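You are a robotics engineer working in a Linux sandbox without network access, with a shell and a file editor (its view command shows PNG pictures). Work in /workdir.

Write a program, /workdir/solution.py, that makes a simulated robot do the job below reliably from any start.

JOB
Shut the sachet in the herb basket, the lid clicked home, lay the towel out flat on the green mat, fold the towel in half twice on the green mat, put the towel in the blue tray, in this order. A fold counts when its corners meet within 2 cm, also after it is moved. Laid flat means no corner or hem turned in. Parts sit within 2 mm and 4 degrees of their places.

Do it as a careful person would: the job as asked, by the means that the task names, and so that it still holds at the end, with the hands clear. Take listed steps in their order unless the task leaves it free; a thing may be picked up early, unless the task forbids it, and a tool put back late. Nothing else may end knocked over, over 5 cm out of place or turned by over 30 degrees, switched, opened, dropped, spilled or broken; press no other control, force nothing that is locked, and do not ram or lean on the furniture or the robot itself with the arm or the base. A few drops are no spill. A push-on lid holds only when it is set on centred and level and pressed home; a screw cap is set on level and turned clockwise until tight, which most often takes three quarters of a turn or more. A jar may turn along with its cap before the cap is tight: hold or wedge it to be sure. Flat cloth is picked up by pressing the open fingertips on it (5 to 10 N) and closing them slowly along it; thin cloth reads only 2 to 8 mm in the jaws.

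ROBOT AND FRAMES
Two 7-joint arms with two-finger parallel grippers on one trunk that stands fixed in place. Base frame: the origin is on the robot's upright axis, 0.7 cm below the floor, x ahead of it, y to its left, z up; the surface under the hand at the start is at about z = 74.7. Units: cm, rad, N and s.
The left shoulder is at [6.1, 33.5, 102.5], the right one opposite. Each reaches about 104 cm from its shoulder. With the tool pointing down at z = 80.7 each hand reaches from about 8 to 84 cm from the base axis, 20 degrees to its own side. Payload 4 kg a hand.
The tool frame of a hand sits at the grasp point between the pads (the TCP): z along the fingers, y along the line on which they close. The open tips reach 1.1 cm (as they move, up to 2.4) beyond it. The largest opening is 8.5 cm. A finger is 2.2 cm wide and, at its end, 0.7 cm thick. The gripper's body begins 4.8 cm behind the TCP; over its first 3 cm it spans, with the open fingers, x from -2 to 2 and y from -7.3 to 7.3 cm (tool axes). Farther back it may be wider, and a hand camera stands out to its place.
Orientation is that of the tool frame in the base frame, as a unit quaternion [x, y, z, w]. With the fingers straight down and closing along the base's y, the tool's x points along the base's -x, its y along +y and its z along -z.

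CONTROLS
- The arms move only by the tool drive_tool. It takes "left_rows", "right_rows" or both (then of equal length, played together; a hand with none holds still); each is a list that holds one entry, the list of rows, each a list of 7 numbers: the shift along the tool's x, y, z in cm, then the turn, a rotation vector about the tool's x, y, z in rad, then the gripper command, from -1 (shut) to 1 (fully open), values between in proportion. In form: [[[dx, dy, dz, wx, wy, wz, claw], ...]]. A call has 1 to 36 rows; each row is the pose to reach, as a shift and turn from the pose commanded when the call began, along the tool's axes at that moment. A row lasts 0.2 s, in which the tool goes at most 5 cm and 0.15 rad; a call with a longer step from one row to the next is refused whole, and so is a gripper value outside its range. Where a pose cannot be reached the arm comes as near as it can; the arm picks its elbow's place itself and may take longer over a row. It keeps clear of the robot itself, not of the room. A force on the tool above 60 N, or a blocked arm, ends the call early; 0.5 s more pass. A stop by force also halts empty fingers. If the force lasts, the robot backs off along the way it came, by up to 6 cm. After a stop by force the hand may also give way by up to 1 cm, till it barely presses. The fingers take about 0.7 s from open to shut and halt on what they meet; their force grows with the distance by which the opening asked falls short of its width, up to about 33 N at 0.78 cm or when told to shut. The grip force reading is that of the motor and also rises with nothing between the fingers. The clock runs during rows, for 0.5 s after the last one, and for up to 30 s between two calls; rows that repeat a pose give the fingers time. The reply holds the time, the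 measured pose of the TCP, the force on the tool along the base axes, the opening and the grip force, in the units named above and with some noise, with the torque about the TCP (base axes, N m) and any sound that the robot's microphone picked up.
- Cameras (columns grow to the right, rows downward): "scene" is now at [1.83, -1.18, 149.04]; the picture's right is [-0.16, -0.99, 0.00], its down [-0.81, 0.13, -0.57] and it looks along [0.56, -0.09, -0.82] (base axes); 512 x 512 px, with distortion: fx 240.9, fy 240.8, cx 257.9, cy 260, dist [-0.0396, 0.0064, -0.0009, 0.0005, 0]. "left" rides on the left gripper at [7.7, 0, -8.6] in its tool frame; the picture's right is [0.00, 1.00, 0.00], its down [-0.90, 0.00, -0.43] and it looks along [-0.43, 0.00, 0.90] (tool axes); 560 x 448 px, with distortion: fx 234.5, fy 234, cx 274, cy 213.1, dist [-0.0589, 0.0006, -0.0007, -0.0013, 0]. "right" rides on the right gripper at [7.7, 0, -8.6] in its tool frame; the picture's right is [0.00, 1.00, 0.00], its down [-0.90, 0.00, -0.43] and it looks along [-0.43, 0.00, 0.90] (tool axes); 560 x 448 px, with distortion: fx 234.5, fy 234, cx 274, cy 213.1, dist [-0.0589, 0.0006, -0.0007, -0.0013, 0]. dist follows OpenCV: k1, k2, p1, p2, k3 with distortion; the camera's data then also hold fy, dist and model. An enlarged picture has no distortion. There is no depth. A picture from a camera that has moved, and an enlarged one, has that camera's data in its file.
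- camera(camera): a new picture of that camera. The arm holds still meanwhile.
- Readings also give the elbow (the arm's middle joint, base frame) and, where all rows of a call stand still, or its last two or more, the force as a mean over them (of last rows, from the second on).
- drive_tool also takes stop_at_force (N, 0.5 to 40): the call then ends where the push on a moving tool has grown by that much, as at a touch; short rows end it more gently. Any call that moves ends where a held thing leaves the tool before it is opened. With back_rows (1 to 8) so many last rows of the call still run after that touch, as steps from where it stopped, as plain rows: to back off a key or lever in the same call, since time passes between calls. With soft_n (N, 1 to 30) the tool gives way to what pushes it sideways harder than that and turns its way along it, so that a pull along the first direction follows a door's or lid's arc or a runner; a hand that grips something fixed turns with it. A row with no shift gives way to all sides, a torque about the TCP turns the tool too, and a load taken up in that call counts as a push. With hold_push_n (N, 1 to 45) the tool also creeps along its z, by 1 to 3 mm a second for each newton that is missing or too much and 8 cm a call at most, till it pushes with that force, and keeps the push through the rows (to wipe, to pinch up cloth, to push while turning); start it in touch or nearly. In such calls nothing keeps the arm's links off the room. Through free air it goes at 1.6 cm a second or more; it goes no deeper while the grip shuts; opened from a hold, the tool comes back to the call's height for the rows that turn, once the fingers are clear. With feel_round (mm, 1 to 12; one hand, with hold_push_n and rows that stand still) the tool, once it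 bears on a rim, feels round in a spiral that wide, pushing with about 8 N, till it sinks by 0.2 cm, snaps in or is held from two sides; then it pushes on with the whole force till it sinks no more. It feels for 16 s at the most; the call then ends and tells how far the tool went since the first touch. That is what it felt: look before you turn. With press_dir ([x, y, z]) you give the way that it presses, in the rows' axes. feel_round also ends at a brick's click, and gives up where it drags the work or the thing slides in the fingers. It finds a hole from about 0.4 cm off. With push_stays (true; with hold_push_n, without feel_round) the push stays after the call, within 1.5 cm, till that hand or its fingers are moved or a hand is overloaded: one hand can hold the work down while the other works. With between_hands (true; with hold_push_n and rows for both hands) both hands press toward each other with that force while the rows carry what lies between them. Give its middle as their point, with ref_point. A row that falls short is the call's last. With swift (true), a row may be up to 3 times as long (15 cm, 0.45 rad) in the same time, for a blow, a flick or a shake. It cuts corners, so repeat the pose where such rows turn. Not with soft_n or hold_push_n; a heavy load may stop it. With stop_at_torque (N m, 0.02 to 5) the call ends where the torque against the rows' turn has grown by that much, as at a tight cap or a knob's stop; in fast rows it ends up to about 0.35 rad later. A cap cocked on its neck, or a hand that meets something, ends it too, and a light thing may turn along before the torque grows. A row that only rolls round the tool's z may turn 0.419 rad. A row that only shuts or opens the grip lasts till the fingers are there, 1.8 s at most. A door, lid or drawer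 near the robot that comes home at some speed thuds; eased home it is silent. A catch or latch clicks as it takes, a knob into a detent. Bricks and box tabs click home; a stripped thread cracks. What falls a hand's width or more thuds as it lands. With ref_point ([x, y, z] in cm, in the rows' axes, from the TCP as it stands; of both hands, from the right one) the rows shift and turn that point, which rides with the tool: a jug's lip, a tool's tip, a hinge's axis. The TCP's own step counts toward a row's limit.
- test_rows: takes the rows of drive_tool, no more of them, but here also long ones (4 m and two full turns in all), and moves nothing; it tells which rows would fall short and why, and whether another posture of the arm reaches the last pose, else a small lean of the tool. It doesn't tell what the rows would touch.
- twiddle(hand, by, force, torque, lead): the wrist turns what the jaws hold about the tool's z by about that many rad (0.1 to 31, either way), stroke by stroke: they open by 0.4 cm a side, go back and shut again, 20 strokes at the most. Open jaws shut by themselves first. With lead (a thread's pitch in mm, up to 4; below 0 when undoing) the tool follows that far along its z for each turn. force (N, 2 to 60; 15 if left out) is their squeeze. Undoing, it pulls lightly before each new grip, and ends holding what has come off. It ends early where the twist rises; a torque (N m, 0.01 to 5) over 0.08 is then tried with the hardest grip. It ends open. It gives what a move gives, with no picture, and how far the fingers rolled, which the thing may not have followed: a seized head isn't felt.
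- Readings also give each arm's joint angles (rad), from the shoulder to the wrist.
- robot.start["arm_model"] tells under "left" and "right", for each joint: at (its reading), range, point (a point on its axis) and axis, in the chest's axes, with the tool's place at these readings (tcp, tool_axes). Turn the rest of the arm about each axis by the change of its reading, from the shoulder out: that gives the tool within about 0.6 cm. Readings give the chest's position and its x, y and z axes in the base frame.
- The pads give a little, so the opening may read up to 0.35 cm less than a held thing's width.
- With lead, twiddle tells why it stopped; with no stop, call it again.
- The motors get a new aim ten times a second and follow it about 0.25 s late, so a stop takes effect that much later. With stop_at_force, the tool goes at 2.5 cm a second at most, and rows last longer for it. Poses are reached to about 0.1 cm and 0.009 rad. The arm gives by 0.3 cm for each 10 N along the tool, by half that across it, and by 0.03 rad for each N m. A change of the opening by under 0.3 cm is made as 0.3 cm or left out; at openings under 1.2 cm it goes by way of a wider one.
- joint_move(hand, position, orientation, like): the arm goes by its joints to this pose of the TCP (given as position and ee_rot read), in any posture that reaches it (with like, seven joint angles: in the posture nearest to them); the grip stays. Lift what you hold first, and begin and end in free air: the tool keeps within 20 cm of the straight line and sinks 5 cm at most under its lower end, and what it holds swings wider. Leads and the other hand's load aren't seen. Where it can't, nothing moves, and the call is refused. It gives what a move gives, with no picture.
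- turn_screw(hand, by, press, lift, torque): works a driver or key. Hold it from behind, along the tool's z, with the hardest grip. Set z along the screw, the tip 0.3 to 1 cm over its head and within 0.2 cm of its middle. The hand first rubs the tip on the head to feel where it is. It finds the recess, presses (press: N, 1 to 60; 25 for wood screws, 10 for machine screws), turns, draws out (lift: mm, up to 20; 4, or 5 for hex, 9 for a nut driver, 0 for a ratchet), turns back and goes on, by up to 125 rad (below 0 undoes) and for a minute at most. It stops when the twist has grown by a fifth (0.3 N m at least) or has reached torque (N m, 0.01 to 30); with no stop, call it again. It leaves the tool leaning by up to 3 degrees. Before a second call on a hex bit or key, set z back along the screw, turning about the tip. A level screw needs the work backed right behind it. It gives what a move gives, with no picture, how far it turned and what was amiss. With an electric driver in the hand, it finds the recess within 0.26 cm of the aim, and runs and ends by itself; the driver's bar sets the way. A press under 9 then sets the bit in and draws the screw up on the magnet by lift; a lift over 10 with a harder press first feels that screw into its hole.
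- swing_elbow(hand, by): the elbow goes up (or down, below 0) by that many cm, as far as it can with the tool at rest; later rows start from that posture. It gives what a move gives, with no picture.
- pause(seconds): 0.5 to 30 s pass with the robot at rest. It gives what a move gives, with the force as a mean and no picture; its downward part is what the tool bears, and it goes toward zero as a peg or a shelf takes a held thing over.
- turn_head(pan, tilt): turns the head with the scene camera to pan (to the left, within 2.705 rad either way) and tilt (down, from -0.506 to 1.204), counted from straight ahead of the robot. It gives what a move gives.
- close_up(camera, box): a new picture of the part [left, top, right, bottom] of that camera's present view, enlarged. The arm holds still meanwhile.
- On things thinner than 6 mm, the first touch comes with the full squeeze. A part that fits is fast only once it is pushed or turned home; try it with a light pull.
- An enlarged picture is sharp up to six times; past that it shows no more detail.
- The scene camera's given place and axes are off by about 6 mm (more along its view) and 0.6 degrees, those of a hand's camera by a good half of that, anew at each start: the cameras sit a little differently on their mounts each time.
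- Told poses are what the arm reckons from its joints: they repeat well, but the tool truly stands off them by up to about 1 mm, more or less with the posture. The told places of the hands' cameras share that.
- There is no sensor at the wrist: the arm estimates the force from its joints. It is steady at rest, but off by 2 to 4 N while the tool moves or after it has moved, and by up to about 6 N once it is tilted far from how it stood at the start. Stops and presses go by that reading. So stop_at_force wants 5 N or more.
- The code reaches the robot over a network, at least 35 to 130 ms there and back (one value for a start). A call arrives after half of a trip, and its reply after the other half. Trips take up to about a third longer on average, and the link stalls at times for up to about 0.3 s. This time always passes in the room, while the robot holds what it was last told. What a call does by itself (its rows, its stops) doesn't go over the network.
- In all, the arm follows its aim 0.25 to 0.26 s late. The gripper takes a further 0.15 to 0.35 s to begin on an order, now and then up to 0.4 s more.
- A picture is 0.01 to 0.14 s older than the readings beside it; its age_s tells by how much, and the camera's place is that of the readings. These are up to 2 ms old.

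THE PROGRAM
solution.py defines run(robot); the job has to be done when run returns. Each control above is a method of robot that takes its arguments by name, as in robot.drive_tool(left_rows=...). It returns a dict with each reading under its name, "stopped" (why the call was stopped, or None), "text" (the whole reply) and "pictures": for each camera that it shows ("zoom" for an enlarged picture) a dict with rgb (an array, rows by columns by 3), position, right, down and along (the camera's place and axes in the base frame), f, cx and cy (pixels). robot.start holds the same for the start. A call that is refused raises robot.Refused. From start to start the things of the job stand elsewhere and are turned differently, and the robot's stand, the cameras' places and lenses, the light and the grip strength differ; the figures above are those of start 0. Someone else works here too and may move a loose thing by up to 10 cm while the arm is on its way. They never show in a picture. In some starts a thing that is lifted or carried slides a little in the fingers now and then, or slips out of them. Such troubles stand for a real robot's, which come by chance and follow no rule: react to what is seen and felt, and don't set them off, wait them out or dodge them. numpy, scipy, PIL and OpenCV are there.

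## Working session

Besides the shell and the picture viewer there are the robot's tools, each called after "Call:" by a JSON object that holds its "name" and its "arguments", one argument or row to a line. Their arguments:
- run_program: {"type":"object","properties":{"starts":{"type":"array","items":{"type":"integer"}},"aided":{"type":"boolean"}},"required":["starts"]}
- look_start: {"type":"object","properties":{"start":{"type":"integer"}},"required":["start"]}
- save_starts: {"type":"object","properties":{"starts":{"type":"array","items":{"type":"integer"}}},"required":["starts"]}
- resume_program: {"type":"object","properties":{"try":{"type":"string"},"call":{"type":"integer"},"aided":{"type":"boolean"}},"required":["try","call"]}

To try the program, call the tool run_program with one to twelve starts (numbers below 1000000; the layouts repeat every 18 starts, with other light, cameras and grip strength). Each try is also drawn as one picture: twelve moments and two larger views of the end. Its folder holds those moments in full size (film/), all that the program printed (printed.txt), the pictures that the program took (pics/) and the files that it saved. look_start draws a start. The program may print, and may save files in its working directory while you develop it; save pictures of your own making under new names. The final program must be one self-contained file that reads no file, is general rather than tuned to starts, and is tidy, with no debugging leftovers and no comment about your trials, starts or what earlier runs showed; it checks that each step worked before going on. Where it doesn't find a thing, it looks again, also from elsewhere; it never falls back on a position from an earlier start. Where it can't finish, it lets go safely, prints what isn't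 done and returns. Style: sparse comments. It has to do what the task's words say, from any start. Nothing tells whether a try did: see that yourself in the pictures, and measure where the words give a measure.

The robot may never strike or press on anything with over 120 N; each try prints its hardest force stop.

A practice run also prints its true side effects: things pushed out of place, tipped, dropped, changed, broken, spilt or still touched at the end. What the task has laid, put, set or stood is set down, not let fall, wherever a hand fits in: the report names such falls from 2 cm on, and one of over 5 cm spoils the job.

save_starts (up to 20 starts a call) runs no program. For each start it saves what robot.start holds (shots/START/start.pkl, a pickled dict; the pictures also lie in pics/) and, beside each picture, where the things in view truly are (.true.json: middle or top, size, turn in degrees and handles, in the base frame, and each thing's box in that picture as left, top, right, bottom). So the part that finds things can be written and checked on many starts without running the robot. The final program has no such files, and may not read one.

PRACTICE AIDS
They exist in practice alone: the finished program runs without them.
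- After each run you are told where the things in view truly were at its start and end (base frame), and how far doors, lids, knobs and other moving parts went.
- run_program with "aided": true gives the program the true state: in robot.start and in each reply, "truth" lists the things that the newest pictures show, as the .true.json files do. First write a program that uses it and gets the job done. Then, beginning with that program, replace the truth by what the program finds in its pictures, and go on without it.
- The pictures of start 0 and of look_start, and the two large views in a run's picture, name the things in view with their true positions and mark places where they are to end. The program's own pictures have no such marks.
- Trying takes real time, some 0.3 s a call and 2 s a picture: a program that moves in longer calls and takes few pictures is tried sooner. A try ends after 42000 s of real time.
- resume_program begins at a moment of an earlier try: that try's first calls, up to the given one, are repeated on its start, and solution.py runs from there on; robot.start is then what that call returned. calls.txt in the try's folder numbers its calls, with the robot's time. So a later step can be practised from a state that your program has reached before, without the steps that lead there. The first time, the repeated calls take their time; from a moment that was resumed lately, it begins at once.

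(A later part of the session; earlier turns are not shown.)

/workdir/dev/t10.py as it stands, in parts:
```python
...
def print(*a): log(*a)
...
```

```bash
cd /workdir && cat src/p2_vision.py; cat dev/corr.py dev/sp.py dev/mk.sh dev/sum2.sh
```

```text
TRAY_SIZE, TRAY_RIM, TRAY_FLOOR = np.array([36.0, 26.0]), 3.5, 0.4
BASKET_HEIGHT, LID_SEAT = 4.4, 3.6
PROFILES = {  # (radius, height over the foot) of what makes a part's outline
    "sachet": [(1.4, 0.0), (1.83, 0.45), (1.83, 2.75), (1.4, 3.2)],
    "lid": [(2.8, 0.0), (2.8, 1.0), (0.8, 2.7)],
    "basket": [(2.15, 0.0), (2.77, 3.3), (2.77, 3.6), (2.45, 4.4)],
}
COMPASS = towards(np.linspace(0, 2 * PI, 48, endpoint=False)).T


def disc(size):
    return cv2.getStructuringElement(cv2.MORPH_ELLIPSE, (size, size))


def tints(rgb):
    logs = np.log(cv2.GaussianBlur(rgb.astype(np.float32), (0, 0), 0.8) + 6)
    return logs[..., 0] - logs[..., 1], logs[..., 2] - logs[..., 1]


def colours(rgb):
    """A mask for each thing's colour; the mat serves as the white balance."""
    red, blue = tints(rgb)
    mat = (red < -0.08) & (blue + red / 2 < -0.15) & (abs(blue - red - 0.05) < 0.25)
    light = np.median(rgb[..., 1])
    if mat.mean() > 0.05:
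        light = np.median(rgb[..., 1][mat])
        red = red - np.clip(np.median(red[mat]) + 0.27, -0.12, 0.12)
        blue = blue - np.clip(np.median(blue[mat]) + 0.19, -0.12, 0.12)
    cool, green = blue - red, -blue - red / 2
    pink = (red > 0.12) & (blue > -0.11 - 0.15 * red)
    lit = cv2.morphologyEx(np.uint8(pink & (rgb[..., 0] > 0.9 * light)), cv2.MORPH_CLOSE, disc(21))
    return {
        "mat": (abs(cool - 0.05) < 0.22) & (green > 0.18),
        "tray": (cool > 0.24) & (green < 0.13),
        "towel": pink & (lit > 0),
        "olive": (cool < -0.17) & (green > 0.22),
        "teal": (cool > 0.25) & (green > 0.13),
        "greenish": (cool > -0.1) & (green > 0.1) & (red < -0.1),
        "grey": (cool < 0.2) & (green < 0.19) & (red < 0.25),
        "not blue": cool < 0.07,
    }


def part_masks(name, masks):
    """Several masks for a part, as glare or its background may spoil one."""
    return {"sachet": [masks["olive"]], "lid": [masks["teal"], masks["greenish"]],
            "basket": [masks["grey"], masks["grey"] & masks["not blue"], masks["not blue"]]}[name]


def blobs(mask, speck=3):
    """Outer contours in pixels, the largest first."""
    mask = cv2.morphologyEx(cv2.medianBlur(np.uint8(mask), 3), cv2.MORPH_OPEN, disc(speck))
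    contours, _ = cv2.findContours(mask, cv2.RETR_LIST, cv2.CHAIN_APPROX_NONE)
    outer = [c for c in contours if cv2.contourArea(c, True) < -20]
    return [c[:, 0].astype(float) for c in sorted(outer, key=cv2.contourArea, reverse=True)]


def area(polygon):
    return cv2.contourArea(np.float32(polygon))


def depth_in(polygon, p):
    return cv2.pointPolygonTest(np.float32(polygon), (float(p[0]), float(p[1])), True)


def bounding_box(polygon):
    """Middle, long axis (leftward) and size of the smallest rectangle round the polygon."""
    middle, size, degrees = cv2.minAreaRect(np.float32(polygon))
    axis = towards(np.radians(degrees) + (PI / 2 if size[0] < size[1] else 0))
    return np.array(middle), axis * np.copysign(1, axis[1]), np.array(sorted(size, reverse=True))


def rectangle(middle, axis, size):
    return np.array([middle + axis * a * size[0] / 2 + left_of(axis) * b * size[1] / 2
                     for a, b in ((1, 1), (-1, 1), (-1, -1), (1, -1))])


def fit_solid(view, pixels, solid, guess):
    """Fits a convex solid's outline to a blob; gives its parameters and the misfit in cm."""
    seen = (pixels @ COMPASS.T).max(axis=0) + 0.4
    pixel = (solid(guess).mean(axis=0) - view.origin) @ view.axes[2] / view.focal[0]
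    fit = least_squares(lambda x: (view.project(solid(x)) @ COMPASS.T).max(axis=0) - seen, guess,
                        loss="soft_l1", max_nfev=30)
    return fit.x, np.percentile(abs(fit.fun), 75) * abs(pixel)


def part_solid(name, foot):
    return np.concatenate([np.c_[COMPASS * r, np.full(len(COMPASS), h)] for r, h in PROFILES[name]]) + foot


def find_part(view, name, z, near, within, tolerance, any_height=False):
    """The middle of the part's foot, or None."""
    radius, height = PROFILES[name][1]
    best, least = None, tolerance
    for pixels in itertools.chain(*(blobs(mask, 5)[:25] for mask in part_masks(name, colours(view.rgb)))):
        polygon = view.on_plane(pixels, z + height)
        middle = polygon.mean(axis=0)
        if norm(middle - near[:2]) < within and 0.5 < area(polygon) / (PI * radius ** 2) < 3.5:
            x, misfit = fit_solid(view, pixels, lambda x: part_solid(name, [*x, z][:3]),
                                  at(middle, z) if any_height else middle)
            if misfit < least:
                best, least = np.array([*x, z][:3]), misfit
    return best


def find_mat(view, z):
    polygons = [view.on_plane(p, z) for p in blobs(colours(view.rgb)["mat"], 5)[:6]]
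    polygons = [p for p in polygons if area(p) > 150 and np.abs(p).max() < 150]
    if not polygons or area(polygons[0]) < 1500:
        return None
    return cv2.convexHull(np.float32(np.concatenate(polygons)))[:, 0].astype(float)


def find_tray(view, z, mat):
    """The tray's middle and long axis, or None."""
    def solid(x):
        return np.array([at(p, z + h) for p in rectangle(x[:2], towards(x[2]), TRAY_SIZE) for h in (0.3, TRAY_RIM)])

    masks = colours(view.rgb)
    for pixels in blobs(ndimage.binary_closing(masks["tray"] | masks["teal"]))[:4]:
        middle, axis, size = bounding_box(view.on_plane(pixels, z + TRAY_RIM))
        if depth_in(mat, middle) > -10 and size[1] > 15:
            x, misfit = fit_solid(view, pixels, solid, np.array([*middle, heading(axis)]))
            if misfit < 1.5:
                return x[:2], towards(x[2])
    return None


def finger_outline(opening):
    """Points on the open fingertips' outline as the hand's camera sees it, in the tool's axes."""
    y, z = opening / 2, tip_length(opening)
    edges = [((0.83, y + 0.8, z - 0.5), (0.83, y + 0.8, z - 0.1)), ((0.83, y + 0.7, z), (0.83, y + 0.2, z)),
             ((0.7, y, z), (-0.7, y, z)), ((-1.07, y, z - 0.4), (-1.07, y, z - 2.2))]
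    side = np.concatenate([np.linspace(a, b, 10) for a, b in edges])
    return np.concatenate([side, side * [1, -1, 1]])


def camera_offset(view, fingers):
    """How far the camera truly is from its told place, by where it sees the fingertips against the mat."""
    red, blue = tints(view.rgb)
    green = np.uint8(np.clip(-(red + blue) * 250 + 60, 0, 255))
    _, behind = cv2.threshold(cv2.medianBlur(green, 5), 0, 1, cv2.THRESH_OTSU)
    field = ndimage.distance_transform_edt(behind) - ndimage.distance_transform_edt(1 - behind)
    field = ndimage.gaussian_filter(field - np.sign(field) / 2, 1)

    def misses(offset):
        u, v = view.project(fingers - offset).T
        return np.r_[ndimage.map_coordinates(field, [v, u], order=1, mode="nearest"), offset]

    fits = [least_squares(misses, guess, loss="soft_l1") for guess in itertools.product((-0.3, 0.3), repeat=3)]
    best = min(fits, key=lambda fit: fit.cost)
    return best.x if np.percentile(abs(best.fun), 75) < 3.5 else None


Corner = collections.namedtuple("Corner", "place inward angle flaw flanks")


def find_towel(view, z, mat):
    """The towel's outline at height z, anticlockwise with a point every 2 mm, or None."""
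    for pixels in blobs(colours(view.rgb)["towel"], 3)[:6]:
        outline = view.on_plane(pixels, z)
        if area(outline) > 10 and depth_in(mat, np.median(outline, axis=0)) > -3:
            outline = outline[::int(np.sign(cv2.contourArea(np.float32(outline), True)))]
            outline = ndimage.gaussian_filter1d(outline, 1, axis=0, mode="wrap")
            run = np.cumsum(np.linalg.norm(outline - np.roll(outline, 1, axis=0), axis=1))
            return np.stack([np.interp(np.arange(0, run[-1], 0.2), run, v, period=run[-1]) for v in outline.T], -1)
    return None


def fit_line(points):
    """A point on the line, its direction along the points, and how far they stray from it."""
    middle = points.mean(axis=0)
    way = np.linalg.svd(points - middle, full_matrices=False)[2][0]
    return middle, way * np.copysign(1, way @ (points[-1] - points[0])), np.std(points @ left_of(way))


def corners_of(outline):
    """The outline's convex points; flaw grows as one looks less like a corner of the cloth."""
    back, ahead = (np.roll(outline, k, axis=0) - outline for k in (9, -9))
    angles = (np.arctan2(*back.T[::-1]) - np.arctan2(*ahead.T[::-1])) % (2 * PI)
    corners = []
    for i in np.flatnonzero((angles == ndimage.minimum_filter1d(angles, 15, mode="wrap")) & (angles < 2.5)):
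        (p, a, bend_a), (q, b, bend_b) = (fit_line(outline.take(i + k * np.arange(3, 16), axis=0, mode="wrap"))
                                          for k in (-1, 1))
        angle, inward = np.arccos(np.clip(a @ b, -1, 1)), unit(a + b)
        tip = p + a * np.linalg.lstsq(np.c_[a, -b], q - p, rcond=None)[0][0]
        blunt = np.linalg.norm(outline - tip, axis=1).min()
        flaw = max(angle - 1.6, 0) * 2 + max(1.3 - angle, 0) + blunt * np.sin(angle / 2) * 2 + (bend_a + bend_b) * 3
        place = tip if norm(tip - outline[i]) < 0.8 else outline[i]
        corners.append(Corner(place, inward, angle, flaw, outline.take([i + 35, i - 35], axis=0, mode="wrap") - place))
    return corners


def way_in(corner, edge):
    return left_of(edge) * np.copysign(1, corner.inward @ left_of(edge))


def edges_of(corner):
    """The ways in which the outline leaves the corner, onward and back."""
    return [towards(heading(corner.inward) + side * min(corner.angle, 1.75) / 2) for side in (-1, 1)]


def outermost(outline, corner, edge):
    """The corner moved to where the outermost edges of its layers would meet."""
    axes = np.array([edge, way_in(corner, edge)])
    nearby = outline[np.linalg.norm(outline - corner.place, axis=1) < 3.5]
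    return corner._replace(place=(nearby @ axes.T).min(axis=0) @ axes, inward=unit(axes.sum(axis=0)), angle=PI / 2)


def bulge(outline, a, b):
    """How far the outline strays from the straight line on its way from a to b."""
    i, j = (np.argmin(np.linalg.norm(outline - p, axis=1)) for p in (a, b))
    return np.abs((np.roll(outline, -i, axis=0)[:(j - i) % len(outline) + 1] - a) @ left_of(unit(b - a))).max()


def quadrilateral(outline, size):
    """The near left, near right, far right and far left corner; None unless the outline is a rectangle of that size."""
    corners, box = corners_of(outline), bounding_box(outline)
    picks = [min(range(len(corners)), key=lambda k: norm(corners[k].place - p), default=None) for p in rectangle(*box)]
    if len(set(picks)) < 4 or abs(box[2] - size).max() > 2.5:
        return None
    quad = [corners[k] for k in picks]
    return quad if all(bulge(outline, a.place, b.place) < 1.8 for a, b in zip(quad, quad[1:] + quad[:1])) else None
import re,glob,sys,numpy as np
np.set_printoptions(precision=2,suppress=True,linewidth=200)
rows=[]
for f in sorted(sum((glob.glob(f'runs/{r}_*/log.txt') for r in sys.argv[1:]),[])):
    F1=F2=None
    for l in open(f):
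        v=[float(x) for x in re.findall(r'-?\d+\.\d*',l)]
        if l.startswith('>> F1') : F1=v[:6]; F2=None
        if l.startswith('>> F2') and F1 and F2 is None: F2=v[:10]; rows.append([f.split('/')[1],F1,F2,None])
        if l.startswith('>> T') and F2 and rows[-1][3] is None: rows[-1][3]=v[:10]
for n,a,b,t in rows:
    print(f'{n:12} L({a[0]:4} {a[1]:4}) R({a[3]:4} {a[4]:4}) | S({b[0]:4} {b[1]:4}) D({b[3]-b[6]:4.1f} {b[4]-b[7]:4.1f}) top({b[6]:4} {b[7]:4}) {b[9]}', '' if t is None else f'| S({t[0]:4} {t[1]:4}) D({t[3]-t[6]:4.1f} {t[4]-t[7]:4.1f}) top({t[6]:4} {t[7]:4}) {t[9]}')
import os
if os.environ.get('REG'):
    R=[r for r in rows if r[2][9]<2.2]
    A=np.array([[1,a[0],a[1],a[3],a[4]] for n,a,b,t in R])
    for name,y in dict(Dout=[b[3]-b[6] for n,a,b,t in R],Dal=[b[4]-b[7] for n,a,b,t in R],Sout=[b[0] for n,a,b,t in R],Sal=[b[1] for n,a,b,t in R],topo=[b[6] for n,a,b,t in R],topa=[b[7] for n,a,b,t in R]).items():
        x=np.linalg.lstsq(A,y,rcond=None)[0]; print(name,x,'sd',np.std(y).round(2),np.std(A@x-y).round(2),len(y))
    print(A.mean(0),A.std(0))
import sys,ast,numpy as np
for l in sys.stdin:
    n,c=l.split(' ',1); C=np.array(ast.literal_eval(c)); C=C[np.argsort(C[:,2])][:,:2]
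    D=np.linalg.norm(C[:,None]-C,axis=2); i,j=np.unravel_index(D.argmax(),D.shape)
    print(n,'max %.2f'%D.max(),'layers',i,j,'| fold pairs %.2f'%max(D[0,1],D[2,3],D[0,3],D[1,2]))
#!/bin/bash
cd /workdir; cat src/p*.py dev/hooks.py "$@" dev/tail.py > solution.py; python3 dev/lint.py; date
#!/bin/bash
/workdir/dev/sum.sh $1 | sed -E 's/F1 \([^]]*\]/F1/g; s/F2 (\([^)]*\))* max ([0-9.]+) top[^]]*\]/F2:\2/g; s/T (\([^)]*\))* max ([0-9.]+) top[^]]*\]/T:\2/g; s/J (\([^)]*\))* /J/g; s/; trying again//g; s/the towel //g' | cut -c1-900
```

```bash
cd /workdir && for r in 064 068 069; do echo == $r; python3 dev/corr.py $r; done; REG=1 python3 dev/corr.py 064 065 066 067 068 069 | tail -8; cat dev/tl.py dev/t1.py dev/t10.py; ls runs | tail -14; ls runs/070_start110 runs/070_start110/pics
```

```text
== 064
064_start48  L( 0.9  1.0) R( 0.5  0.8) | S( 0.3  0.7) D( 0.3  1.3) top( 0.4  0.1) 1.6 | S( 0.3  0.1) D( 0.8  0.4) top(-0.0  1.0) 1.6
064_start49  L(-0.0  0.9) R( 1.1  0.1) | S( 0.1  0.2) D(-0.4  0.8) top( 0.5 -0.0) 0.9 | S( 0.5  0.5) D(-0.4  0.4) top( 0.5  0.8) 1.2
064_start50  L(-0.2  1.1) R( 0.8  0.0) | S( 0.2 -0.0) D(-0.6  0.6) top( 0.6 -0.2) 0.9 | S( 0.6  1.2) D(-1.3 -0.3) top( 1.3  1.4) 1.9
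064_start51  L(-1.0  1.3) R( 0.9  0.4) | S( 0.1  0.5) D(-0.9  0.8) top( 1.3  0.1) 1.3 | S( 0.1  1.3) D(-0.6  0.9) top( 0.9  0.6) 1.5
064_start52  L( 0.0  1.0) R( 1.2  0.4) | S( 0.1  0.5) D(-0.3  0.8) top( 0.2 -0.0) 0.9 | S( 0.2  1.0) D( 0.4  1.3) top(-0.0  0.5) 1.8
064_start53  L(-0.3  1.1) R( 0.7 -0.1) | S(-0.2  0.0) D(-0.4  1.3) top( 0.7 -0.3) 1.3 | S(-0.2  0.8) D( 0.3  1.4) top(-0.1  0.0) 1.4
064_start54  L( 0.2  0.8) R( 1.0  0.1) | S( 0.2  0.2) D(-0.1  0.9) top( 0.1 -0.3) 0.9 | S( 0.3  0.9) D( 0.8  1.5) top(-0.4  0.1) 1.7
064_start55  L( 1.1  1.4) R( 1.4  0.0) | S( 1.4  0.0) D( 0.2  0.2) top( 0.4  0.2) 1.4 | S( 0.6 -0.5) D( 0.1 -0.2) top(-0.4  0.7) 1.6
064_start56  L(-0.5  1.4) R( 0.6  0.6) | S( 0.2  0.6) D(-0.2  0.9) top( 0.9  0.7) 1.8 | S( 0.3  1.0) D( 0.7  1.2) top( 0.3  0.6) 2.1
064_start57  L( 0.5  1.1) R( 0.3  0.5) | S( 0.2  0.5) D( 0.3  1.4) top( 0.2 -0.1) 1.4 | S( 0.1  0.9) D( 0.6  2.0) top(-0.0  0.2) 2.2
064_start58  L( 1.1  1.5) R( 1.1 -0.1) | S( 0.2 -0.1) D( 0.7  0.1) top( 0.1 -0.3) 0.8 | S( 0.3  0.9) D( 1.3  0.4) top(-0.6  0.5) 1.3
064_start59  L(-0.5  1.2) R( 1.6  0.5) | S( 0.6  0.5) D(-0.8  1.3) top( 1.1 -0.1) 1.5 | S( 0.7  0.7) D(-0.7  1.4) top( 1.4  0.1) 1.6
== 068
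068_start60  L(-0.5  1.2) R( 1.1 -0.2) | S( 0.4 -0.1) D( 0.0  1.0) top( 0.2 -0.8) 1.0 | S( 0.0  0.0) D( 0.1  1.1) top(-0.1 -0.3) 1.1
068_start60  L(-0.4  1.5) R( 0.5 -0.0) | S( 0.5  0.1) D(-0.6  0.4) top( 0.6 -0.2) 0.7 | S( 0.7  1.3) D(-0.6  0.2) top( 0.5  1.0) 1.5
068_start61  L(-0.3  1.2) R( 0.3  0.3) | S( 0.0  0.2) D(-0.2  1.0) top( 0.9 -0.3) 1.0 | S( 0.4  1.3) D( 0.2  0.3) top( 0.6  0.9) 1.5
068_start61  L( 0.4  1.1) R( 0.3  0.3) | S(-0.1  0.2) D(-0.1  1.1) top(-0.1 -0.8) 1.1 | S( 0.7  0.6) D( 0.2  1.4) top(-0.4 -0.6) 1.6
068_start62  L(-1.5  1.0) R( 0.4  0.3) | S( 0.0  0.4) D(-1.0  0.9) top( 1.4  0.2) 1.4 | S(-1.2  0.9) D(-1.5  0.6) top( 0.3  0.8) 1.9
068_start62  L(-0.1  1.4) R( 1.0  0.5) | S(-0.0  0.5) D(-0.4  0.4) top( 0.4  0.1) 0.6 | S( 0.2  1.3) D(-0.4  0.3) top(-0.0  1.0) 1.4
068_start63  L( 0.3  1.5) R( 1.0  0.8) | S( 0.4  0.8) D(-0.5  0.2) top( 0.6  0.3) 0.9 | S( 0.6  1.3) D( 0.2  0.6) top( 0.0  0.8) 1.4
068_start63  L(-0.3  1.1) R( 0.3  0.1) | S( 0.5  0.0) D(-0.2  0.8) top( 0.5 -0.2) 0.9 | S( 1.1  0.8) D( 0.5  0.6) top( 0.0  0.2) 1.3
068_start64  L( 0.4  1.4) R( 1.0  0.2) | S( 1.1  0.2) D(-0.1  0.0) top( 0.2  0.3) 1.1 | S( 1.3  0.8) D( 0.0  0.2) top( 0.2  0.8) 1.5
068_start64  L(-0.6  1.9) R( 0.9  0.2) | S( 0.5  0.4) D(-0.7 -0.1) top( 0.9  0.2) 0.9 | S( 0.7  1.0) D(-0.2  0.1) top( 0.7  0.9) 1.3
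068_start65  L(-0.5  1.5) R( 1.4  0.2) | S( 0.3  0.1) D(-0.4  0.4) top( 0.1 -0.7) 0.8 | S( 0.1  1.0) D( 0.0  0.6) top(-0.8  0.3) 1.2
068_start65  L( 0.1  2.5) R( 1.1  0.4) | S( 1.1  0.4) D( 0.7  0.1) top(-0.1 -0.3) 1.4 | S( 1.4  1.0) D( 0.8 -0.1) top( 0.3  0.9) 1.7
068_start66  L(-0.3  1.2) R( 1.0  0.5) | S( 0.9  0.4) D(-0.2  0.8) top( 0.3  0.5) 1.3 | S( 1.5  0.6) D(-0.1  0.4) top( 0.7  0.6) 1.6
068_start66  L(-0.3  1.0) R( 0.6 -0.3) | S( 0.6 -0.3) D( 0.0  0.8) top( 0.4 -0.7) 0.9 | S( 0.9  1.0) D( 0.4  0.4) top( 0.2  0.5) 1.3
068_start67  L(-0.6  1.3) R( 0.7  0.6) | S(-0.0  0.6) D(-0.9  0.8) top( 0.9  0.3) 1.2 | S(-0.0  1.3) D(-1.2  0.0) top( 0.8  0.7) 1.3
068_start68  L( 0.2  1.1) R( 1.2  0.4) | S(-0.0  0.4) D( 0.2  1.1) top( 0.1 -0.2) 1.1 | S(-0.1  0.8) D( 0.1  0.5) top( 0.1  0.6) 1.1
068_start68  L(-0.7  1.2) R( 0.2  0.5) | S( 0.0  0.5) D(-0.8  1.2) top( 1.3 -0.3) 1.5 | S( 0.0  0.5) D(-0.8  1.2) top( 1.3 -0.3) 1.5
068_start69  L(-1.0  1.9) R( 1.0  1.1) | S( 0.6  1.0) D(-1.1 -0.1) top( 1.2  0.8) 1.4 | S( 0.5  1.0) D(-0.9  0.0) top( 1.1  1.0) 1.5
068_start69  L(-0.4  0.8) R( 1.2  0.1) | S( 0.6  0.1) D( 0.1  1.4) top( 0.0 -0.8) 1.4 | S( 1.2  1.0) D(-0.1  1.1) top( 0.2 -0.2) 1.6
068_start70  L( 0.9  1.3) R( 0.3  0.4) | S( 0.1  0.4) D( 0.0  0.8) top(-0.0 -0.6) 1.0 | S( 0.5  1.3) D( 0.3  0.7) top(-0.2  0.5) 1.4
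068_start70  L(-0.7  1.3) R( 0.8  0.4) | S( 0.8  0.3) D(-0.3  0.7) top( 0.2  0.2) 1.1 | S( 1.0  0.9) D(-0.3  0.2) top( 0.3  0.9) 1.3
068_start71  L( 0.8  1.3) R( 0.2  0.4) | S( 0.0  0.4) D( 0.2  1.0) top(-0.1 -0.2) 1.0 | S( 0.4  1.2) D( 0.8  1.3) top(-0.9 -0.0) 1.8
068_start71  L(-0.8  1.5) R( 0.3  0.5) | S( 0.4  0.5) D(-0.7  0.5) top( 1.2  0.6) 1.3 | S( 0.8  1.0) D(-0.2  0.5) top( 1.0  0.6) 1.4
== 069
069_start72  L(-0.2  1.1) R( 0.9  0.2) | S( 0.1  0.3) D(-0.4  1.3) top( 0.6 -0.6) 1.3 | S( 0.4  0.8) D( 0.1  1.6) top( 0.2 -0.6) 1.6
069_start72  L( 1.0  1.6) R( 0.2 -1.0) | S( 0.1 -0.7) D( 1.3  0.6) top(-0.2 -0.8) 1.4 | S( 0.0  0.8) D( 1.5  0.2) top(-0.7  0.5) 1.5
069_start73  L(-0.1  1.2) R( 0.6  0.1) | S( 0.4  0.2) D( 0.3  1.3) top(-0.6 -1.0) 1.5 | S( 0.3  1.2) D( 0.0  0.3) top(-0.4  0.6) 1.2
069_start73  L(-0.5  1.0) R( 1.4  0.2) | S( 0.5  0.2) D(-0.7  1.2) top( 0.6 -0.8) 1.4 | S( 0.3  0.9) D(-0.6  1.3) top( 0.4 -0.2) 1.4
069_start74  L( 1.7  1.3) R( 1.8 -0.2) | S( 1.7 -0.3) D( 1.1  0.8) top( 0.1 -0.7) 1.7 | S( 2.0 -0.1) D( 1.8  1.3) top(-0.5 -0.4) 2.5
069_start74  L(-0.1  1.0) R( 0.6 -0.3) | S( 0.7 -0.2) D( 0.0  1.0) top( 0.1 -0.5) 1.0 | S( 1.4  0.8) D( 0.4  0.6) top( 0.1  0.1) 1.6
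069_start75  L( 1.1  1.0) R( 0.0  0.1) | S(-0.1  0.1) D( 0.4  1.6) top(-0.0 -0.8) 1.6 | S(-0.6 -0.3) D( 0.0  1.4) top(-0.7 -0.8) 1.4
069_start75  L( 0.1  1.1) R( 1.0 -0.1) | S( 1.1 -0.1) D( 0.0  0.7) top(-0.1 -1.0) 1.5 | S( 1.3  0.9) D(-0.3  0.3) top( 0.4  0.6) 1.6
069_start75  L( 1.6  1.3) R( 0.8 -0.0) | S( 0.8 -0.1) D( 0.4  0.8) top(-0.0 -0.7) 1.0 | S( 0.7  0.4) D( 0.6  0.6) top(-0.4  0.1) 1.2
069_start76  L( 0.2  1.4) R( 0.4  0.1) | S( 0.2  0.1) D( 0.4  1.1) top(-0.6 -0.7) 1.1 | S( 0.1  1.1) D( 0.7  0.5) top(-1.2 -0.0) 1.8
069_start76  L(-0.1  0.5) R( 1.1 -0.2) | S( 0.1 -0.2) D( 0.2  1.5) top(-0.5 -1.2) 1.5 | S( 0.5  0.7) D( 0.6  1.7) top(-0.6 -0.2) 1.8
069_start77  L( 0.3  1.1) R( 1.2  0.9) | S( 0.5  0.9) D( 0.0  0.5) top(-0.1 -0.2) 1.2 | S( 0.6  1.0) D( 0.3  0.9) top(-0.4 -0.1) 1.5
069_start77  L( 0.2  1.0) R( 0.4  0.3) | S( 0.3  0.3) D( 0.3  1.2) top(-0.4 -0.5) 1.2 | S( 0.5  0.8) D(-0.3  0.2) top(-0.1  0.6) 0.9
069_start79  L( 0.6  1.3) R( 1.1  0.5) | S( 0.3  0.5) D( 0.3  0.5) top( 0.3  0.4) 1.1 | S( 0.5  1.2) D( 1.0  0.5) top(-0.3  0.9) 1.6
069_start79  L( 0.1  1.5) R( 1.0  0.2) | S( 1.0  0.3) D(-0.1  0.0) top(-0.1 -0.6) 1.5 | S( 1.3  1.3) D(-0.1 -0.1) top( 0.1  1.2) 1.8
069_start80  L(-0.7  1.2) R(-0.4  0.4) | S(-0.5  0.3) D(-0.7  1.1) top( 0.4 -0.1) 1.4 | S(-0.4  0.9) D(-0.6  1.7) top( 0.2 -0.1) 1.7
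069_start80  L(-0.1  1.1) R( 0.2 -0.5) | S( 0.4 -0.4) D( 0.4  1.2) top(-0.2 -0.6) 1.2 | S( 0.8  0.7) D(-0.4  0.2) top( 0.4  0.9) 1.1
069_start82  L( 0.7  1.2) R( 0.6  0.5) | S( 0.5  0.4) D(-0.1  0.8) top(-0.2 -0.3) 1.0 | S( 0.1 -0.5) D(-0.1  0.2) top(-1.0  0.2) 1.6
069_start82  L(-0.3  1.0) R( 0.5  0.2) | S( 0.4  0.2) D(-0.4  0.9) top( 0.7 -0.1) 1.0 | S( 0.7  0.7) D(-0.7  0.2) top( 0.6  0.3) 1.0
069_start83  L(-0.3  0.9) R( 0.2 -0.2) | S(-0.0 -0.1) D(-0.1  0.9) top(-0.3 -0.6) 0.9 | S( 0.3  1.0) D( 0.0  0.5) top(-0.2  0.5) 1.0
069_start83  L(-0.3  0.9) R( 1.0 -0.2) | S( 0.2 -0.1) D(-0.2  1.2) top( 0.1 -1.1) 1.2 | S( 0.5  1.1) D( 0.2  1.8) top( 0.2 -0.3) 1.8
069_start85  L( 1.5  1.1) R( 0.4  0.3) | S( 0.1  0.2) D( 0.8  1.6) top(-0.1 -0.7) 1.8 | S( 0.2  0.7) D( 0.7  1.7) top(-0.2 -0.3) 1.9
069_start85  L(-0.2  0.6) R( 0.2 -0.3) | S( 0.2 -0.2) D( 0.3  1.3) top(-0.3 -1.2) 1.3 | S( 0.2  1.1) D(-0.1  1.0) top(-0.2 -0.1) 1.3
069_start86  L(-0.0  1.4) R( 1.3 -0.2) | S( 0.4 -0.1) D(-0.1  0.4) top( 0.2 -0.5) 0.6 | S(-0.1 -0.2) D( 0.2  0.7) top(-0.4 -0.3) 0.7
069_start86  L( 0.1  1.5) R( 1.2 -0.1) | S( 1.2 -0.0) D(-0.1  0.3) top( 0.2 -0.7) 1.3 | S( 1.1  0.7) D(-0.1  0.1) top(-0.0  0.2) 1.3
069_start86  L( 0.1  1.5) R( 1.2 -0.1) | S( 1.2 -0.0) D(-0.1  0.3) top( 0.2 -0.7) 1.3 | S( 1.1  0.7) D(-0.1  0.1) top(-0.0  0.2) 1.3
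Dout [-0.09  0.55  0.1  -0.07 -0.48] sd 0.5 0.25 60
Dal [ 2.2   0.05 -0.98 -0.26  0.06] sd 0.43 0.27 60
Sout [-0.43  0.1   0.39  0.48 -0.2 ] sd 0.41 0.31 60
Sal [-0.01 -0.04  0.04  0.01  0.86] sd 0.32 0.07 60
topo [-0.08 -0.37  0.22  0.05  0.38] sd 0.48 0.36 60
topa [-0.94 -0.13  0.41 -0.01  0.75] sd 0.47 0.33 60
[1.   0.03 1.22 0.76 0.19] [0.   0.66 0.31 0.44 0.36]
def tr(b):
    t=b.truth['towel']; return np.array(t['own_corners']),t['lies_open'],round(t['top_z']-b.z,1)
def around(cls,name,before=None,after=None):
    f=getattr(cls,name)
    def g(s,*a,**k):
        if before: before(s,*a,**k)
        r=f(s,*a,**k)
        if after: after(s,r,*a,**k)
        return r
    setattr(cls,name,g)
def snap(b,r=16,c=None):
    v=b.look('scene'); c=b.truth['towel']['centre'] if c is None else c
    b.zoom('scene',v,[np.add(c,d) for d in itertools.product((-r,r),(-r,r),(0,))])
def _take(s,grips):
    C=tr(s.bench)[0][:,:2]; o=[]
    for h,(c,*_) in grips.items():
        d=np.linalg.norm(C-c.place,axis=1); o.append(f'{h[0]}:c{d.argmin()}+{d.min():.1f}')
    if not s.stage: log('>> take',*o)
def _took(s,r,grips):
    if s.stage: log('>> o',*[s.bench.opening(h) for h in grips])
    if s.stage=='T' and DETAIL: detail(s,'grip',grips)
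def detail(s,tag,hands):
    b=s.bench; snap(b,9 if len(hands)==1 else 22,np.mean([b.tips(h) for h in hands],axis=0)); C=tr(b)[0][s.K]
    log('%%',s.stage,tag,*[fm(s,C[k]-C[1]) for k in (2,3,0)],'tips',*[fm(s,b.tips(h)-C[1]) for h in hands],*[b.opening(h) for h in hands])
DETAIL=True
TowelWork.stage=None
around(TowelWork,'take',_take,_took)
def _rel(s,hands,away):
    if s.stage and DETAIL: detail(s,'held',hands)
around(TowelWork,'release',_rel)
def _flat(w,o):
    w.stage=None; C,op,top=tr(w.bench)
    log('>> open',op,'top',top,'area',round(area(o)/1175,2),'true',np.linalg.norm(C-np.roll(C,1,0),axis=1))
around(TowelWork,'flat_edges',_flat)
def _cn(s,c,hand,grip):
    place=grip.corner.place
    C=tr(s.bench)[0]; k=np.linalg.norm(C[:,:2]-c.place,axis=1).argmin()
    log('corner',hand,k,'err',c.place-C[k,:2],'prior',place-C[k,:2],'h',round(C[k,2]-s.bench.z,1),'flaw',round(c.flaw,1))
around(TowelWork,'corner_near',None,_cn)
def order(w):
    C=tr(w.bench)[0][:,:2]; m=C.mean(0)
    return [int(np.argmax((C-m)@(w.along*a+w.out*o))) for a,o in ((1,-1),(-1,-1),(-1,1),(1,1))]
def fm(w,d): return '(%.1f %.1f %.1f)'%(d[:2]@w.out,-d[:2]@w.along,d[2])
def rel(w,o,*a):
    if not w.stage: return
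    C=tr(w.bench)[0][w.K]
    if w.stage=='T' and hasattr(w,'turn'): C=C@Rotation.from_rotvec([0,0,w.turn]).as_matrix()
    s=fm(w,C[3]-C[0])+fm(w,C[2]-C[1]) if w.stage=='F1' else ''.join(fm(w,C[k]-C[1]) for k in (2,3,0))+' max %.1f'%max(norm((a-b)[:2]) for a in C for b in C)
    log('>>',w.stage,s,'top',tr(w.bench)[2],bounding_box(o)[2].round(1))
around(TowelWork,'survey',None,rel)
def _f1(w,*a): w.K=order(w); w.stage='F1'; log('K',w.K)
around(TowelWork,'fold_lengthwise',_f1)
def _fc(w,r,size,*a): w.stage='F2' if size[0]>30 else 'T'
around(TowelWork,'folded_corners',None,_fc)
def _carry(w,grips,ways,turn=0.0,lean=None): w.turn=turn
around(TowelWork,'carry',_carry)
def _tray(b,r,hand):
    t=b.truth['blue tray']; log('tray err',b.tray-(t.get('centre') or t.get('top'))[:2],b.basket[:2]-b.truth['herb basket']['centre'][:2])
around(Bench,'inspect_tray',None,_tray)
LIMIT=4000
def _rdy(b,r): log('z',round(b.z,2),b.mount_error['left'],b.mount_error['right'])
around(Bench,'get_ready',None,_rdy)
def _run(w): log('site',w.site,round(heading(w.out),1))
around(TowelWork,'run',_run)
DETAIL=False
def _sq(w,hand,corner,edge):
    w.bench.look('scene'); C=tr(w.bench)[0][w.K]; M=np.array([edge,-left_of(edge)]).T
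    log('>> J',''.join('(%.1f %.1f)'%tuple((C[k]-C[1])[:2]@M) for k in (2,3,0)),'%.1f'%max(norm((a-b)[:2]) for a in C for b in C))
around(TowelWork,'square_up',_sq,lambda w,r,*a:_sq(w,*a))
LIMIT=6000
def print(*a): log(*a)
_wrun=TowelWork.run
def _twice(w):
    for k in range(CYCLES):
        w.rounds=iter(range(30)); w.cycle=k; log('>> |||'); _wrun(w)
TowelWork.run=_twice
CYCLES=2
around(TowelWork,'fetch',lambda w,o:log('>> fetch'))
069_start85
069_start86
070_start100
070_start101
070_start102
070_start103
070_start104
070_start105
070_start106
070_start107
070_start108
070_start109
070_start110
070_start111
runs/070_start110:
calls.txt
film
film.png
pics
printed.txt
solution.py

runs/070_start110/pics:
000_left.json
000_left.png
000_right.json
000_right.png
000_scene.json
000_scene.png
005_scene.json
005_scene.png
010_left.json
010_left.png
011_zoom.json
011_zoom.png
014_scene.json
014_scene.png
019_right.json
019_right.png
020_zoom.json
020_zoom.png
023_scene.json
023_scene.png
024_zoom.json
024_zoom.png
026_right.json
026_right.png
028_right.json
028_right.png
036_right.json
036_right.png
043_right.json
043_right.png
045_right.json
045_right.png
053_right.json
053_right.png
063_scene.json
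063_scene.png
064_zoom.json
064_zoom.png
067_left.json
067_left.png
081_scene.json
081_scene.png
082_zoom.json
082_zoom.png
084_left.json
084_left.png
099_scene.json
099_scene.png
100_zoom.json
100_zoom.png
102_left.json
102_left.png
103_right.json
103_right.png
117_scene.json
117_scene.png
118_zoom.json
118_zoom.png
120_left.json
120_left.png
121_right.json
121_right.png
134_scene.json
134_scene.png
135_zoom.json
135_zoom.png
137_left.json
137_left.png
138_right.json
138_right.png
140_left.json
140_left.png
141_right.json
141_right.png
143_left.json
143_left.png
144_right.json
144_right.png
157_scene.json
157_scene.png
158_zoom.json
158_zoom.png
160_left.json
160_left.png
161_right.json
161_right.png
172_scene.json
172_scene.png
173_zoom.json
173_zoom.png
174_scene.json
174_scene.png
176_right.json
176_right.png
178_right.json
178_right.png
186_right.json
186_right.png
198_scene.json
198_scene.png
199_zoom.json
199_zoom.png
```

```bash
cd /workdir && cat dev/t9.py dev/hooks.py dev/tail.py dev/corn.py dev/rep.py; sed -n 1,110p src/p3_basket.py
```

```text
def setup(robot):
    b=Bench(robot); b.look('scene'); b.z=b.truth['green mat']['top'][2] if 'green mat' in b.truth else b.truth['return tray']['top'][2]-0.4
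    b.asked={h:b.opening(h) for h in SIDE}
    b.postures={h:b.joints(h) for h in SIDE}; b.home=lambda h:0
    b.park(); b.find_bench(); return b
def sideview(b,hand,d,lean=0.75,r=6):
    b.look('scene'); C=tr(b)[0]; p=C.mean(0)
    ahead=heading(outward(hand,p)); yaw=ahead+wrap(heading(d)-ahead)
    q=pose([0,0,0],yaw,-d*lean)
    ax=tool_axes(q); cam=ax@[7.7,0,-8.6]
    tipz=(ax[:,2]*1.1)[2]
    want=at(p[:2]+d*17,b.z+8-tipz+cam[2])
    q=moved(q,want-cam)
    b.go(hand,moved(q,UP*8),q); v=b.look(hand)
    b.zoom(hand,v,[p+dd for dd in itertools.product((-r,r),(-r,r),(0,))])
    b.go(hand,moved(q,UP*8))
def run(robot):
    b=setup(robot); C=tr(b)[0]; mid=np.array(b.truth['towel']['centre'][:2]); print(C-[0,0,b.z])
    for d in (np.array([0,-1.]),unit([-0.7,-0.7])):
        with contextlib.suppress(Trouble): sideview(b,'right',d,0.5)
def show(b,tag,M):
    b.look('scene'); C=tr(b)[0][b.K]; print(tag,''.join('(%.1f %.1f %.1f)'%(*((C[k]-C[1])[:2]@M),C[k,2]-C[1,2]) for k in (2,3,0)),'h %.1f'%max(norm((a-c)[:2]) for a in C for c in C),'3d %.1f'%max(norm(a-c) for a in C for c in C)); return C
def knead(b,hand,c,inward,side,w0,w1,force,first=0.6,w2=None):
    ahead=heading(outward(hand,c)); yaw=ahead+wrap(heading(left_of(inward))-ahead,PI)
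    p=c[:2]+side+inward*(first+w0/2); g=b.ground(p); w2=w2 or w0
    b.go(hand,*[reaching(hand,at(p,g+h),yaw,opening=w0) for h in (9,4.2)])
    b.go(hand,reaching(hand,at(p,g+0.8),yaw,opening=w0),step=0.4,stop_at_force=force)
    z=b.tips(hand)[2]
    b.drive({hand:[reaching(hand,at(p,z),yaw,opening=o) for o in [*np.linspace(w0,w1,6),w1,w1,w1,*np.linspace(w1,w2,6),w2,w2,w2]]})
    b.go(hand,reaching(hand,at(p,g+9),yaw,opening=w2),step=1.5)
def transfer(robot):
    b=setup(robot); b.calibrate('right'); b.park(); b.look('scene'); b.basket=np.array(b.truth['basket lid']['centre'])
    w=TowelWork(b); C=tr(b)[0]; k=int(C[:,2].argmax()); b.K=w.K={0:[0,3,2,1],1:[1,2,3,0],2:[2,1,0,3],3:[3,0,1,2]}[k]; w.stage='F2'
    g=w.open_end(); out=g['right'].edge; show(b,'J',np.array([out,-left_of(out)]).T)
    w.put_away(g); out=towards(heading(out)+w.turn); return b,w,out,np.array([out,-left_of(out)]).T
def peek(b,d):
    with contextlib.suppress(Trouble): sideview(b,'right',d,0.45)

# ---- dev hooks
import time as _time, traceback as _tb, builtins as _b
_T0=_time.time()
np.set_printoptions(precision=2,suppress=True,linewidth=200)
_LOG=open('log.txt','w',buffering=1)
def log(*a): _b.print(*a,file=_LOG)
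def print(*a): _b.print(*a); log(*a)
_call=Body.call
Body.n=0; Body.truth={}; VERBOSE=False; LIMIT=1800
def call(s,control,**k):
    s.n+=1
    if _time.time()-_T0>LIMIT: raise TimeoutError
    if control=='joint_move': log('home',k['hand'],s.joints(k['hand']))
    out=_call(s,control,**k)
    if out.get('truth'): s.truth={**s.truth,**{t['name']:t for t in out['truth']}}
    if control not in('camera','close_up'):
        l=s.state
        hs=[h for h in SIDE if h+'_rows' in k or k.get('hand')==h]
        extra=[x.replace("the force on the tool changed by as much as was asked","FORCE").split("; the commanded")[0][:170] for x in l['text'].split('\n') if x and not x.startswith(('left_','right_','time','chest','head','left joints','right joints','truth'))]
        (print if VERBOSE or any('FORCE' not in e for e in extra) else log)(f"#{s.n} t={l['time']:.1f}", *[f"| {h[0].upper()} {l[h+'_position']} F{l.get(h+'_mean force') or l[h+'_wrist_force']} o={l[h+'_opening']} g={l[h+'_gripper_force']}" for h in hs], *extra)
    else:
        t={t['name']:t for t in out.get('truth') or []}.get('towel')
        log(f"#{s.n} {control} {k['camera']}", (t['own_corners'],t['lies_open'],t['top_z']) if t else '')
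    return out
Body.call=call

_run=run
def run(robot):
    try: _run(robot)
    except Exception as e:
        print('EXC',repr(e),[(f.name,f.lineno) for f in _tb.extract_tb(e.__traceback__)][-5:])
    print('real',round(_time.time()-_T0))
import sys; sys.path.insert(0,'/workdir/dev')
from util import *
import re,ast
g=lib(); globals().update({k:v for k,v in g.items() if k[0]!='_'})
def runlog(f):
    d=os.path.dirname(os.path.dirname(f)); L=open(d+'/log.txt').read()
    return d,L
def truth_for(f):
    d,L=runlog(f)
    pics=sorted((p for p in glob.glob(d+'/pics/*.png') if '/000_' not in p),key=lambda p:int(os.path.basename(p).split('_')[0]))
    lines=[l for l in L.split('\n') if re.match(r'#\d+ (camera|close_up)',l)]
    l=lines[pics.index(f)]
    z=float(re.search(r'^z ([\d.]+)',L,re.M).group(1))
    return z,(np.array(ast.literal_eval(l[l.index('('):])[0]) if '(' in l else None)
BIG=np.array([[10,-70],[110,-70],[110,70],[10,70.]])
def draw(f,span=56,px=6,h=0.4,at_=None):
    z,C=truth_for(f); v=View(loadpic(f))
    o=find_towel(v,z+h,BIG)
    c=(o.min(0)+o.max(0))/2 if at_ is None else at_
    n=int(span*px); u=(np.arange(n)-n/2)/px
    G=np.stack([c[0]-u[:,None]+0*u,c[1]-u[None]+0*u[:,None],np.full((n,n),z+h)],-1)
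    im=v.sample(G).copy()
    P=lambda p:(int(round((c[1]-p[1])*px+n/2)),int(round((c[0]-p[0])*px+n/2)))
    cv2.polylines(im,[np.array([P(p) for p in o])],True,(255,255,255),1)
    for k in corners_of(o):
        cv2.line(im,P(k.place),P(k.place+k.inward*2),(0,0,255),1)
        cv2.putText(im,f'{k.flaw:.1f}',P(k.place-k.inward*2.5+[-0.5,1.5]),0,0.4,(255,255,0),1)
    if C is not None:
        for p in C: cv2.circle(im,P(v.on_plane(v.project(p),z+h)),3,(0,255,255),1)
    cv2.putText(im,f.split('/')[-3][4:]+' '+f.split('/')[-1][:3],(2,10),0,0.4,(255,255,255),1)
    return im
if __name__=='__main__':
    grid([draw(f,float(sys.argv[2]),float(sys.argv[3])) for f in sys.argv[4:]],int(sys.argv[1]))
def rep(p,*pairs):
    p='/workdir/'+p; s=open(p).read()
    for a,b in zip(pairs[::2],pairs[1::2]):
        assert s.count(a)==1,(p,a,s.count(a)); s=s.replace(a,b)
    open(p,'w').write(s)


class Bench(Body):
    """The robot with what it knows of the mat and the tray."""

    def __init__(self, robot):
        super().__init__(robot)
        self.z = 74.5  # a guess until the mat has been felt
        self.mat = self.tray = self.tray_axis = self.basket = None
        self.postures = {}

    def rest_pose(self, hand):
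        return pose([33, 50 * SIDE[hand], 104], 0.3 * SIDE[hand])

    def park(self, *hands):
        ways = {}
        for hand in hands or SIDE:
            now, rest = self.pose(hand), self.rest_pose(hand)
            if norm(now[:3] - rest[:3]) > 2:
                rise = max(0.0, self.z + 15 - now[2])
                ways[hand] = [reaching(hand, self.tips(hand) + UP * rise, now[3], now[4:6], now[6]), rest]
        if ways:
            with contextlib.suppress(Trouble):
                self.move(ways)
        for hand in ways:
            if abs(self.joints(hand) - self.postures.get(hand, 0)).max() > 0.6:
                self.home(hand)

    def home(self, hand):
        q = self.rest_pose(hand)
        self.call("joint_move", hand=hand, position=q[:3].tolist(), like=[-0.5 * SIDE[hand], 0.2, 0, 1.7, 0, 1.2, 0],
                  orientation=Rotation.from_matrix(tool_axes(q)).as_quat().tolist())
        self.postures.setdefault(hand, self.joints(hand))

    def scene_views(self, target):
        """The head camera's view, then others turned about the target."""
        yield self.look("scene")
        for pan in (0, 0.3, -0.3):
            self.call("turn_head", pan=heading(target) + pan, tilt=0.96)
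            yield self.look("scene")

    def find_bench(self):
        for view in self.scene_views((60, -10)):
            self.mat = find_mat(view, self.z)
            tray = None if self.mat is None else find_tray(view, self.z, self.mat)
            if tray is not None:
                self.tray, self.tray_axis = tray
                return view
        raise Trouble("the mat and the tray are not to be seen")

    def tray_outline(self, margin=0.0):
        return rectangle(self.tray, self.tray_axis, TRAY_SIZE + 2 * margin)

    def ground(self, p):
        return self.z + TRAY_FLOOR * (depth_in(self.tray_outline(), p) > 0)

    def inspect_tray(self, hand):
        """Takes a closer look at the tray and at the shut basket in it."""
        self.find_bench()
        yaw = heading(outward(hand, self.tray))
        q = reaching(hand, at(self.tray, self.z + 36), yaw, opening=WIDE)
        self.go(hand, q)
        view = self.look(hand)
        self.tray, self.tray_axis = find_tray(view, self.z, self.mat) or (self.tray, self.tray_axis)
        lid = find_part(view, "lid", self.z + TRAY_FLOOR + LID_SEAT, self.basket, 12, 0.5)
        self.basket = self.basket if lid is None else lid

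    def bare_spot(self, hand, view):
        xs, ys = np.arange(15, 95.0), np.arange(-70, 70.0)
        grid = np.stack([*np.meshgrid(xs, ys), np.full((len(ys), len(xs)), self.z)], -1)
        bare = cv2.remap(np.uint8(colours(view.rgb)["mat"]), np.float32(view.project(grid)), None, cv2.INTER_NEAREST)
        room = ndimage.distance_transform_edt(np.pad(cv2.medianBlur(bare, 3), 1))[1:-1, 1:-1]
        away = np.linalg.norm(grid[..., :2] - shoulder(hand)[:2], axis=-1)
        score = np.where((away > 35) & (away < 76), np.minimum(room, 10) - away / 30, -9)
        return grid.reshape(-1, 3)[np.argmax(score), :2]

    def calibrate(self, hand):
        """Feels the mat's height and finds how the hand's camera sits on its mount."""
        spot = self.bare_spot(hand, self.find_bench())
        yaw = heading(outward(hand, spot))
        lean = least_lean(hand, [at(spot, self.z), at(spot, self.z + 12)], yaw)
        self.go(hand, *(tips_at(at(spot, self.z + h), yaw, lean) for h in (12, 2.5)))
        if not self.go(hand, tips_at(at(spot, self.z - 3.5), yaw, lean), step=0.25, stop_at_force=7):
            raise Trouble("the mat wasn't felt")
        self.z = self.tips(hand)[2] - 1.1 * np.sin(norm(lean))
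        above = moved(self.pose(hand), UP * 1.0, opening=WIDE)
        self.drive({hand: [moved(above, opening=0), above]})
        fingers = self.position(hand) + finger_outline(self.opening(hand)) @ self.axes(hand).T
        around = fingers + np.array(list(itertools.product((-0.8, 0.8), repeat=3)))[:, None]
        offset = camera_offset(self.zoom(hand, self.look(hand), around.reshape(-1, 3)), fingers)
        if offset is None:
            raise Trouble("the fingertips weren't made out")
        self.mount_error[hand] = self.axes(hand).T @ offset

    def get_ready(self):
        for hand in SIDE:
            persist(lambda: self.home(hand), lambda: self.home(OTHER[hand]), 2)
        for hand in SIDE:
            persist(lambda: self.calibrate(hand), self.park, 3)
            self.park(hand)


class BasketWork:
    """The right hand puts the sachet into the basket and presses the lid on."""

    HAND = "right"
    GRIPS = {"sachet": (2.2, 3.15), "lid": (1.45, 1.6)}  # the fingertips' height over the foot, the width held

    def __init__(self, bench):
        self.bench = bench
```

```bash
cd /workdir && cat > dev/jt.py <<'E'
import re,glob,sys,numpy as np
np.set_printoptions(precision=2,suppress=True,linewidth=200)
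R=[]
for f in sorted(sum((glob.glob(f'runs/{r}_*/log.txt') for r in sys.argv[1:]),[])):
    J=[]
    for l in open(f):
        v=[float(x) for x in re.findall(r'-?\d+\.\d*',l)]
        if l.startswith('>> F1'): J=[]
        if l.startswith('>> J'): J.append(v)
        if l.startswith('>> o'): o=v
        if l.startswith('>> T') and len(J)>=2:
            t=[v[0],v[1],v[3],v[4],v[6],v[7],v[9]]; R.append((f.split('/')[1],J[-2],J[-1],t,o[0])); J=[]
A=np.array([[r[1],r[2],r[3]] for r in R])
print('K2 K3 K0 (out, along) max')
for i,n in enumerate(('before tap','after tap','tray')):
    D=A[:,i,2:4]-A[:,i,4:6]
    print(n,A[:,i].mean(0),A[:,i].std(0),'D',D.mean(0),D.std(0))
for i,j in((0,1),(1,2)):
    d=A[:,j]-A[:,i]; D=d[:,2:4]-d[:,4:6]; print(i,j,d.mean(0),d.std(0),'D',D.mean(0),D.std(0))
print(len(R), np.corrcoef(A[:,1,3]-A[:,1,5],A[:,2,3]-A[:,2,5])[0,1],np.corrcoef(A[:,0,3]-A[:,0,5],A[:,2,3]-A[:,2,5])[0,1])
E
python3 dev/jt.py 068 069; python3 dev/jt.py 064; sed -n '156,200p' runs/070_start110/calls.txt | cut -c1-150
```

```text
K2 K3 K0 (out, along) max
before tap [ 0.41  0.18  0.14  0.42  0.2  -0.38  1.17] [0.41 0.34 0.34 0.43 0.47 0.49 0.27] D [-0.05  0.81] [0.5  0.43]
after tap [ 0.46 -0.02  0.15  0.21  0.12 -0.41  1.06] [0.42 0.39 0.34 0.41 0.47 0.49 0.35] D [0.03 0.63] [0.52 0.36]
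tray [ 0.54  0.83  0.06  0.97 -0.    0.32  1.46] [0.58 0.43 0.52 0.3  0.51 0.51 0.31] D [0.06 0.65] [0.6  0.54]
0 1 [ 0.05 -0.2   0.   -0.21 -0.08 -0.03 -0.11] [0.1  0.28 0.1  0.21 0.09 0.16 0.23] D [ 0.08 -0.18] [0.09 0.19]
1 2 [ 0.08  0.85 -0.09  0.76 -0.12  0.74  0.4 ] [0.36 0.52 0.41 0.42 0.39 0.5  0.38] D [0.03 0.02] [0.39 0.41]
47 0.6363527008824335 0.6558467535104308
K2 K3 K0 (out, along) max
before tap [ 0.28  0.31  0.33  0.85  0.53 -0.02  1.23] [0.37 0.28 0.28 0.5  0.37 0.29 0.32] D [-0.2   0.87] [0.46 0.4 ]
after tap [ 0.36  0.24  0.4   0.64  0.52 -0.03  1.06] [0.31 0.24 0.27 0.42 0.4  0.31 0.3 ] D [-0.12  0.67] [0.52 0.34]
tray [0.32 0.73 0.41 1.41 0.24 0.54 1.66] [0.24 0.48 0.36 0.43 0.63 0.39 0.29] D [0.17 0.87] [0.73 0.69]
0 1 [ 0.08 -0.07  0.07 -0.21 -0.01 -0.01 -0.17] [0.1  0.07 0.09 0.17 0.12 0.06 0.17] D [ 0.08 -0.2 ] [0.12 0.16]
1 2 [-0.04  0.49  0.01  0.77 -0.28  0.57  0.6 ] [0.27 0.5  0.33 0.34 0.39 0.46 0.32] D [0.29 0.2 ] [0.45 0.5 ]
12 0.7311165560250221 0.679583487248841
156 304.9 s camera
157 306.4 s drive_tool
158 308.8 s drive_tool
159 312.2 s drive_tool
160 314.1 s drive_tool
161 317.5 s drive_tool
162 323.6 s drive_tool
163 326.6 s drive_tool
164 327.6 s drive_tool
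165 331.4 s drive_tool
166 335.1 s joint_move
167 335.2 s camera
168 335.3 s close_up
```

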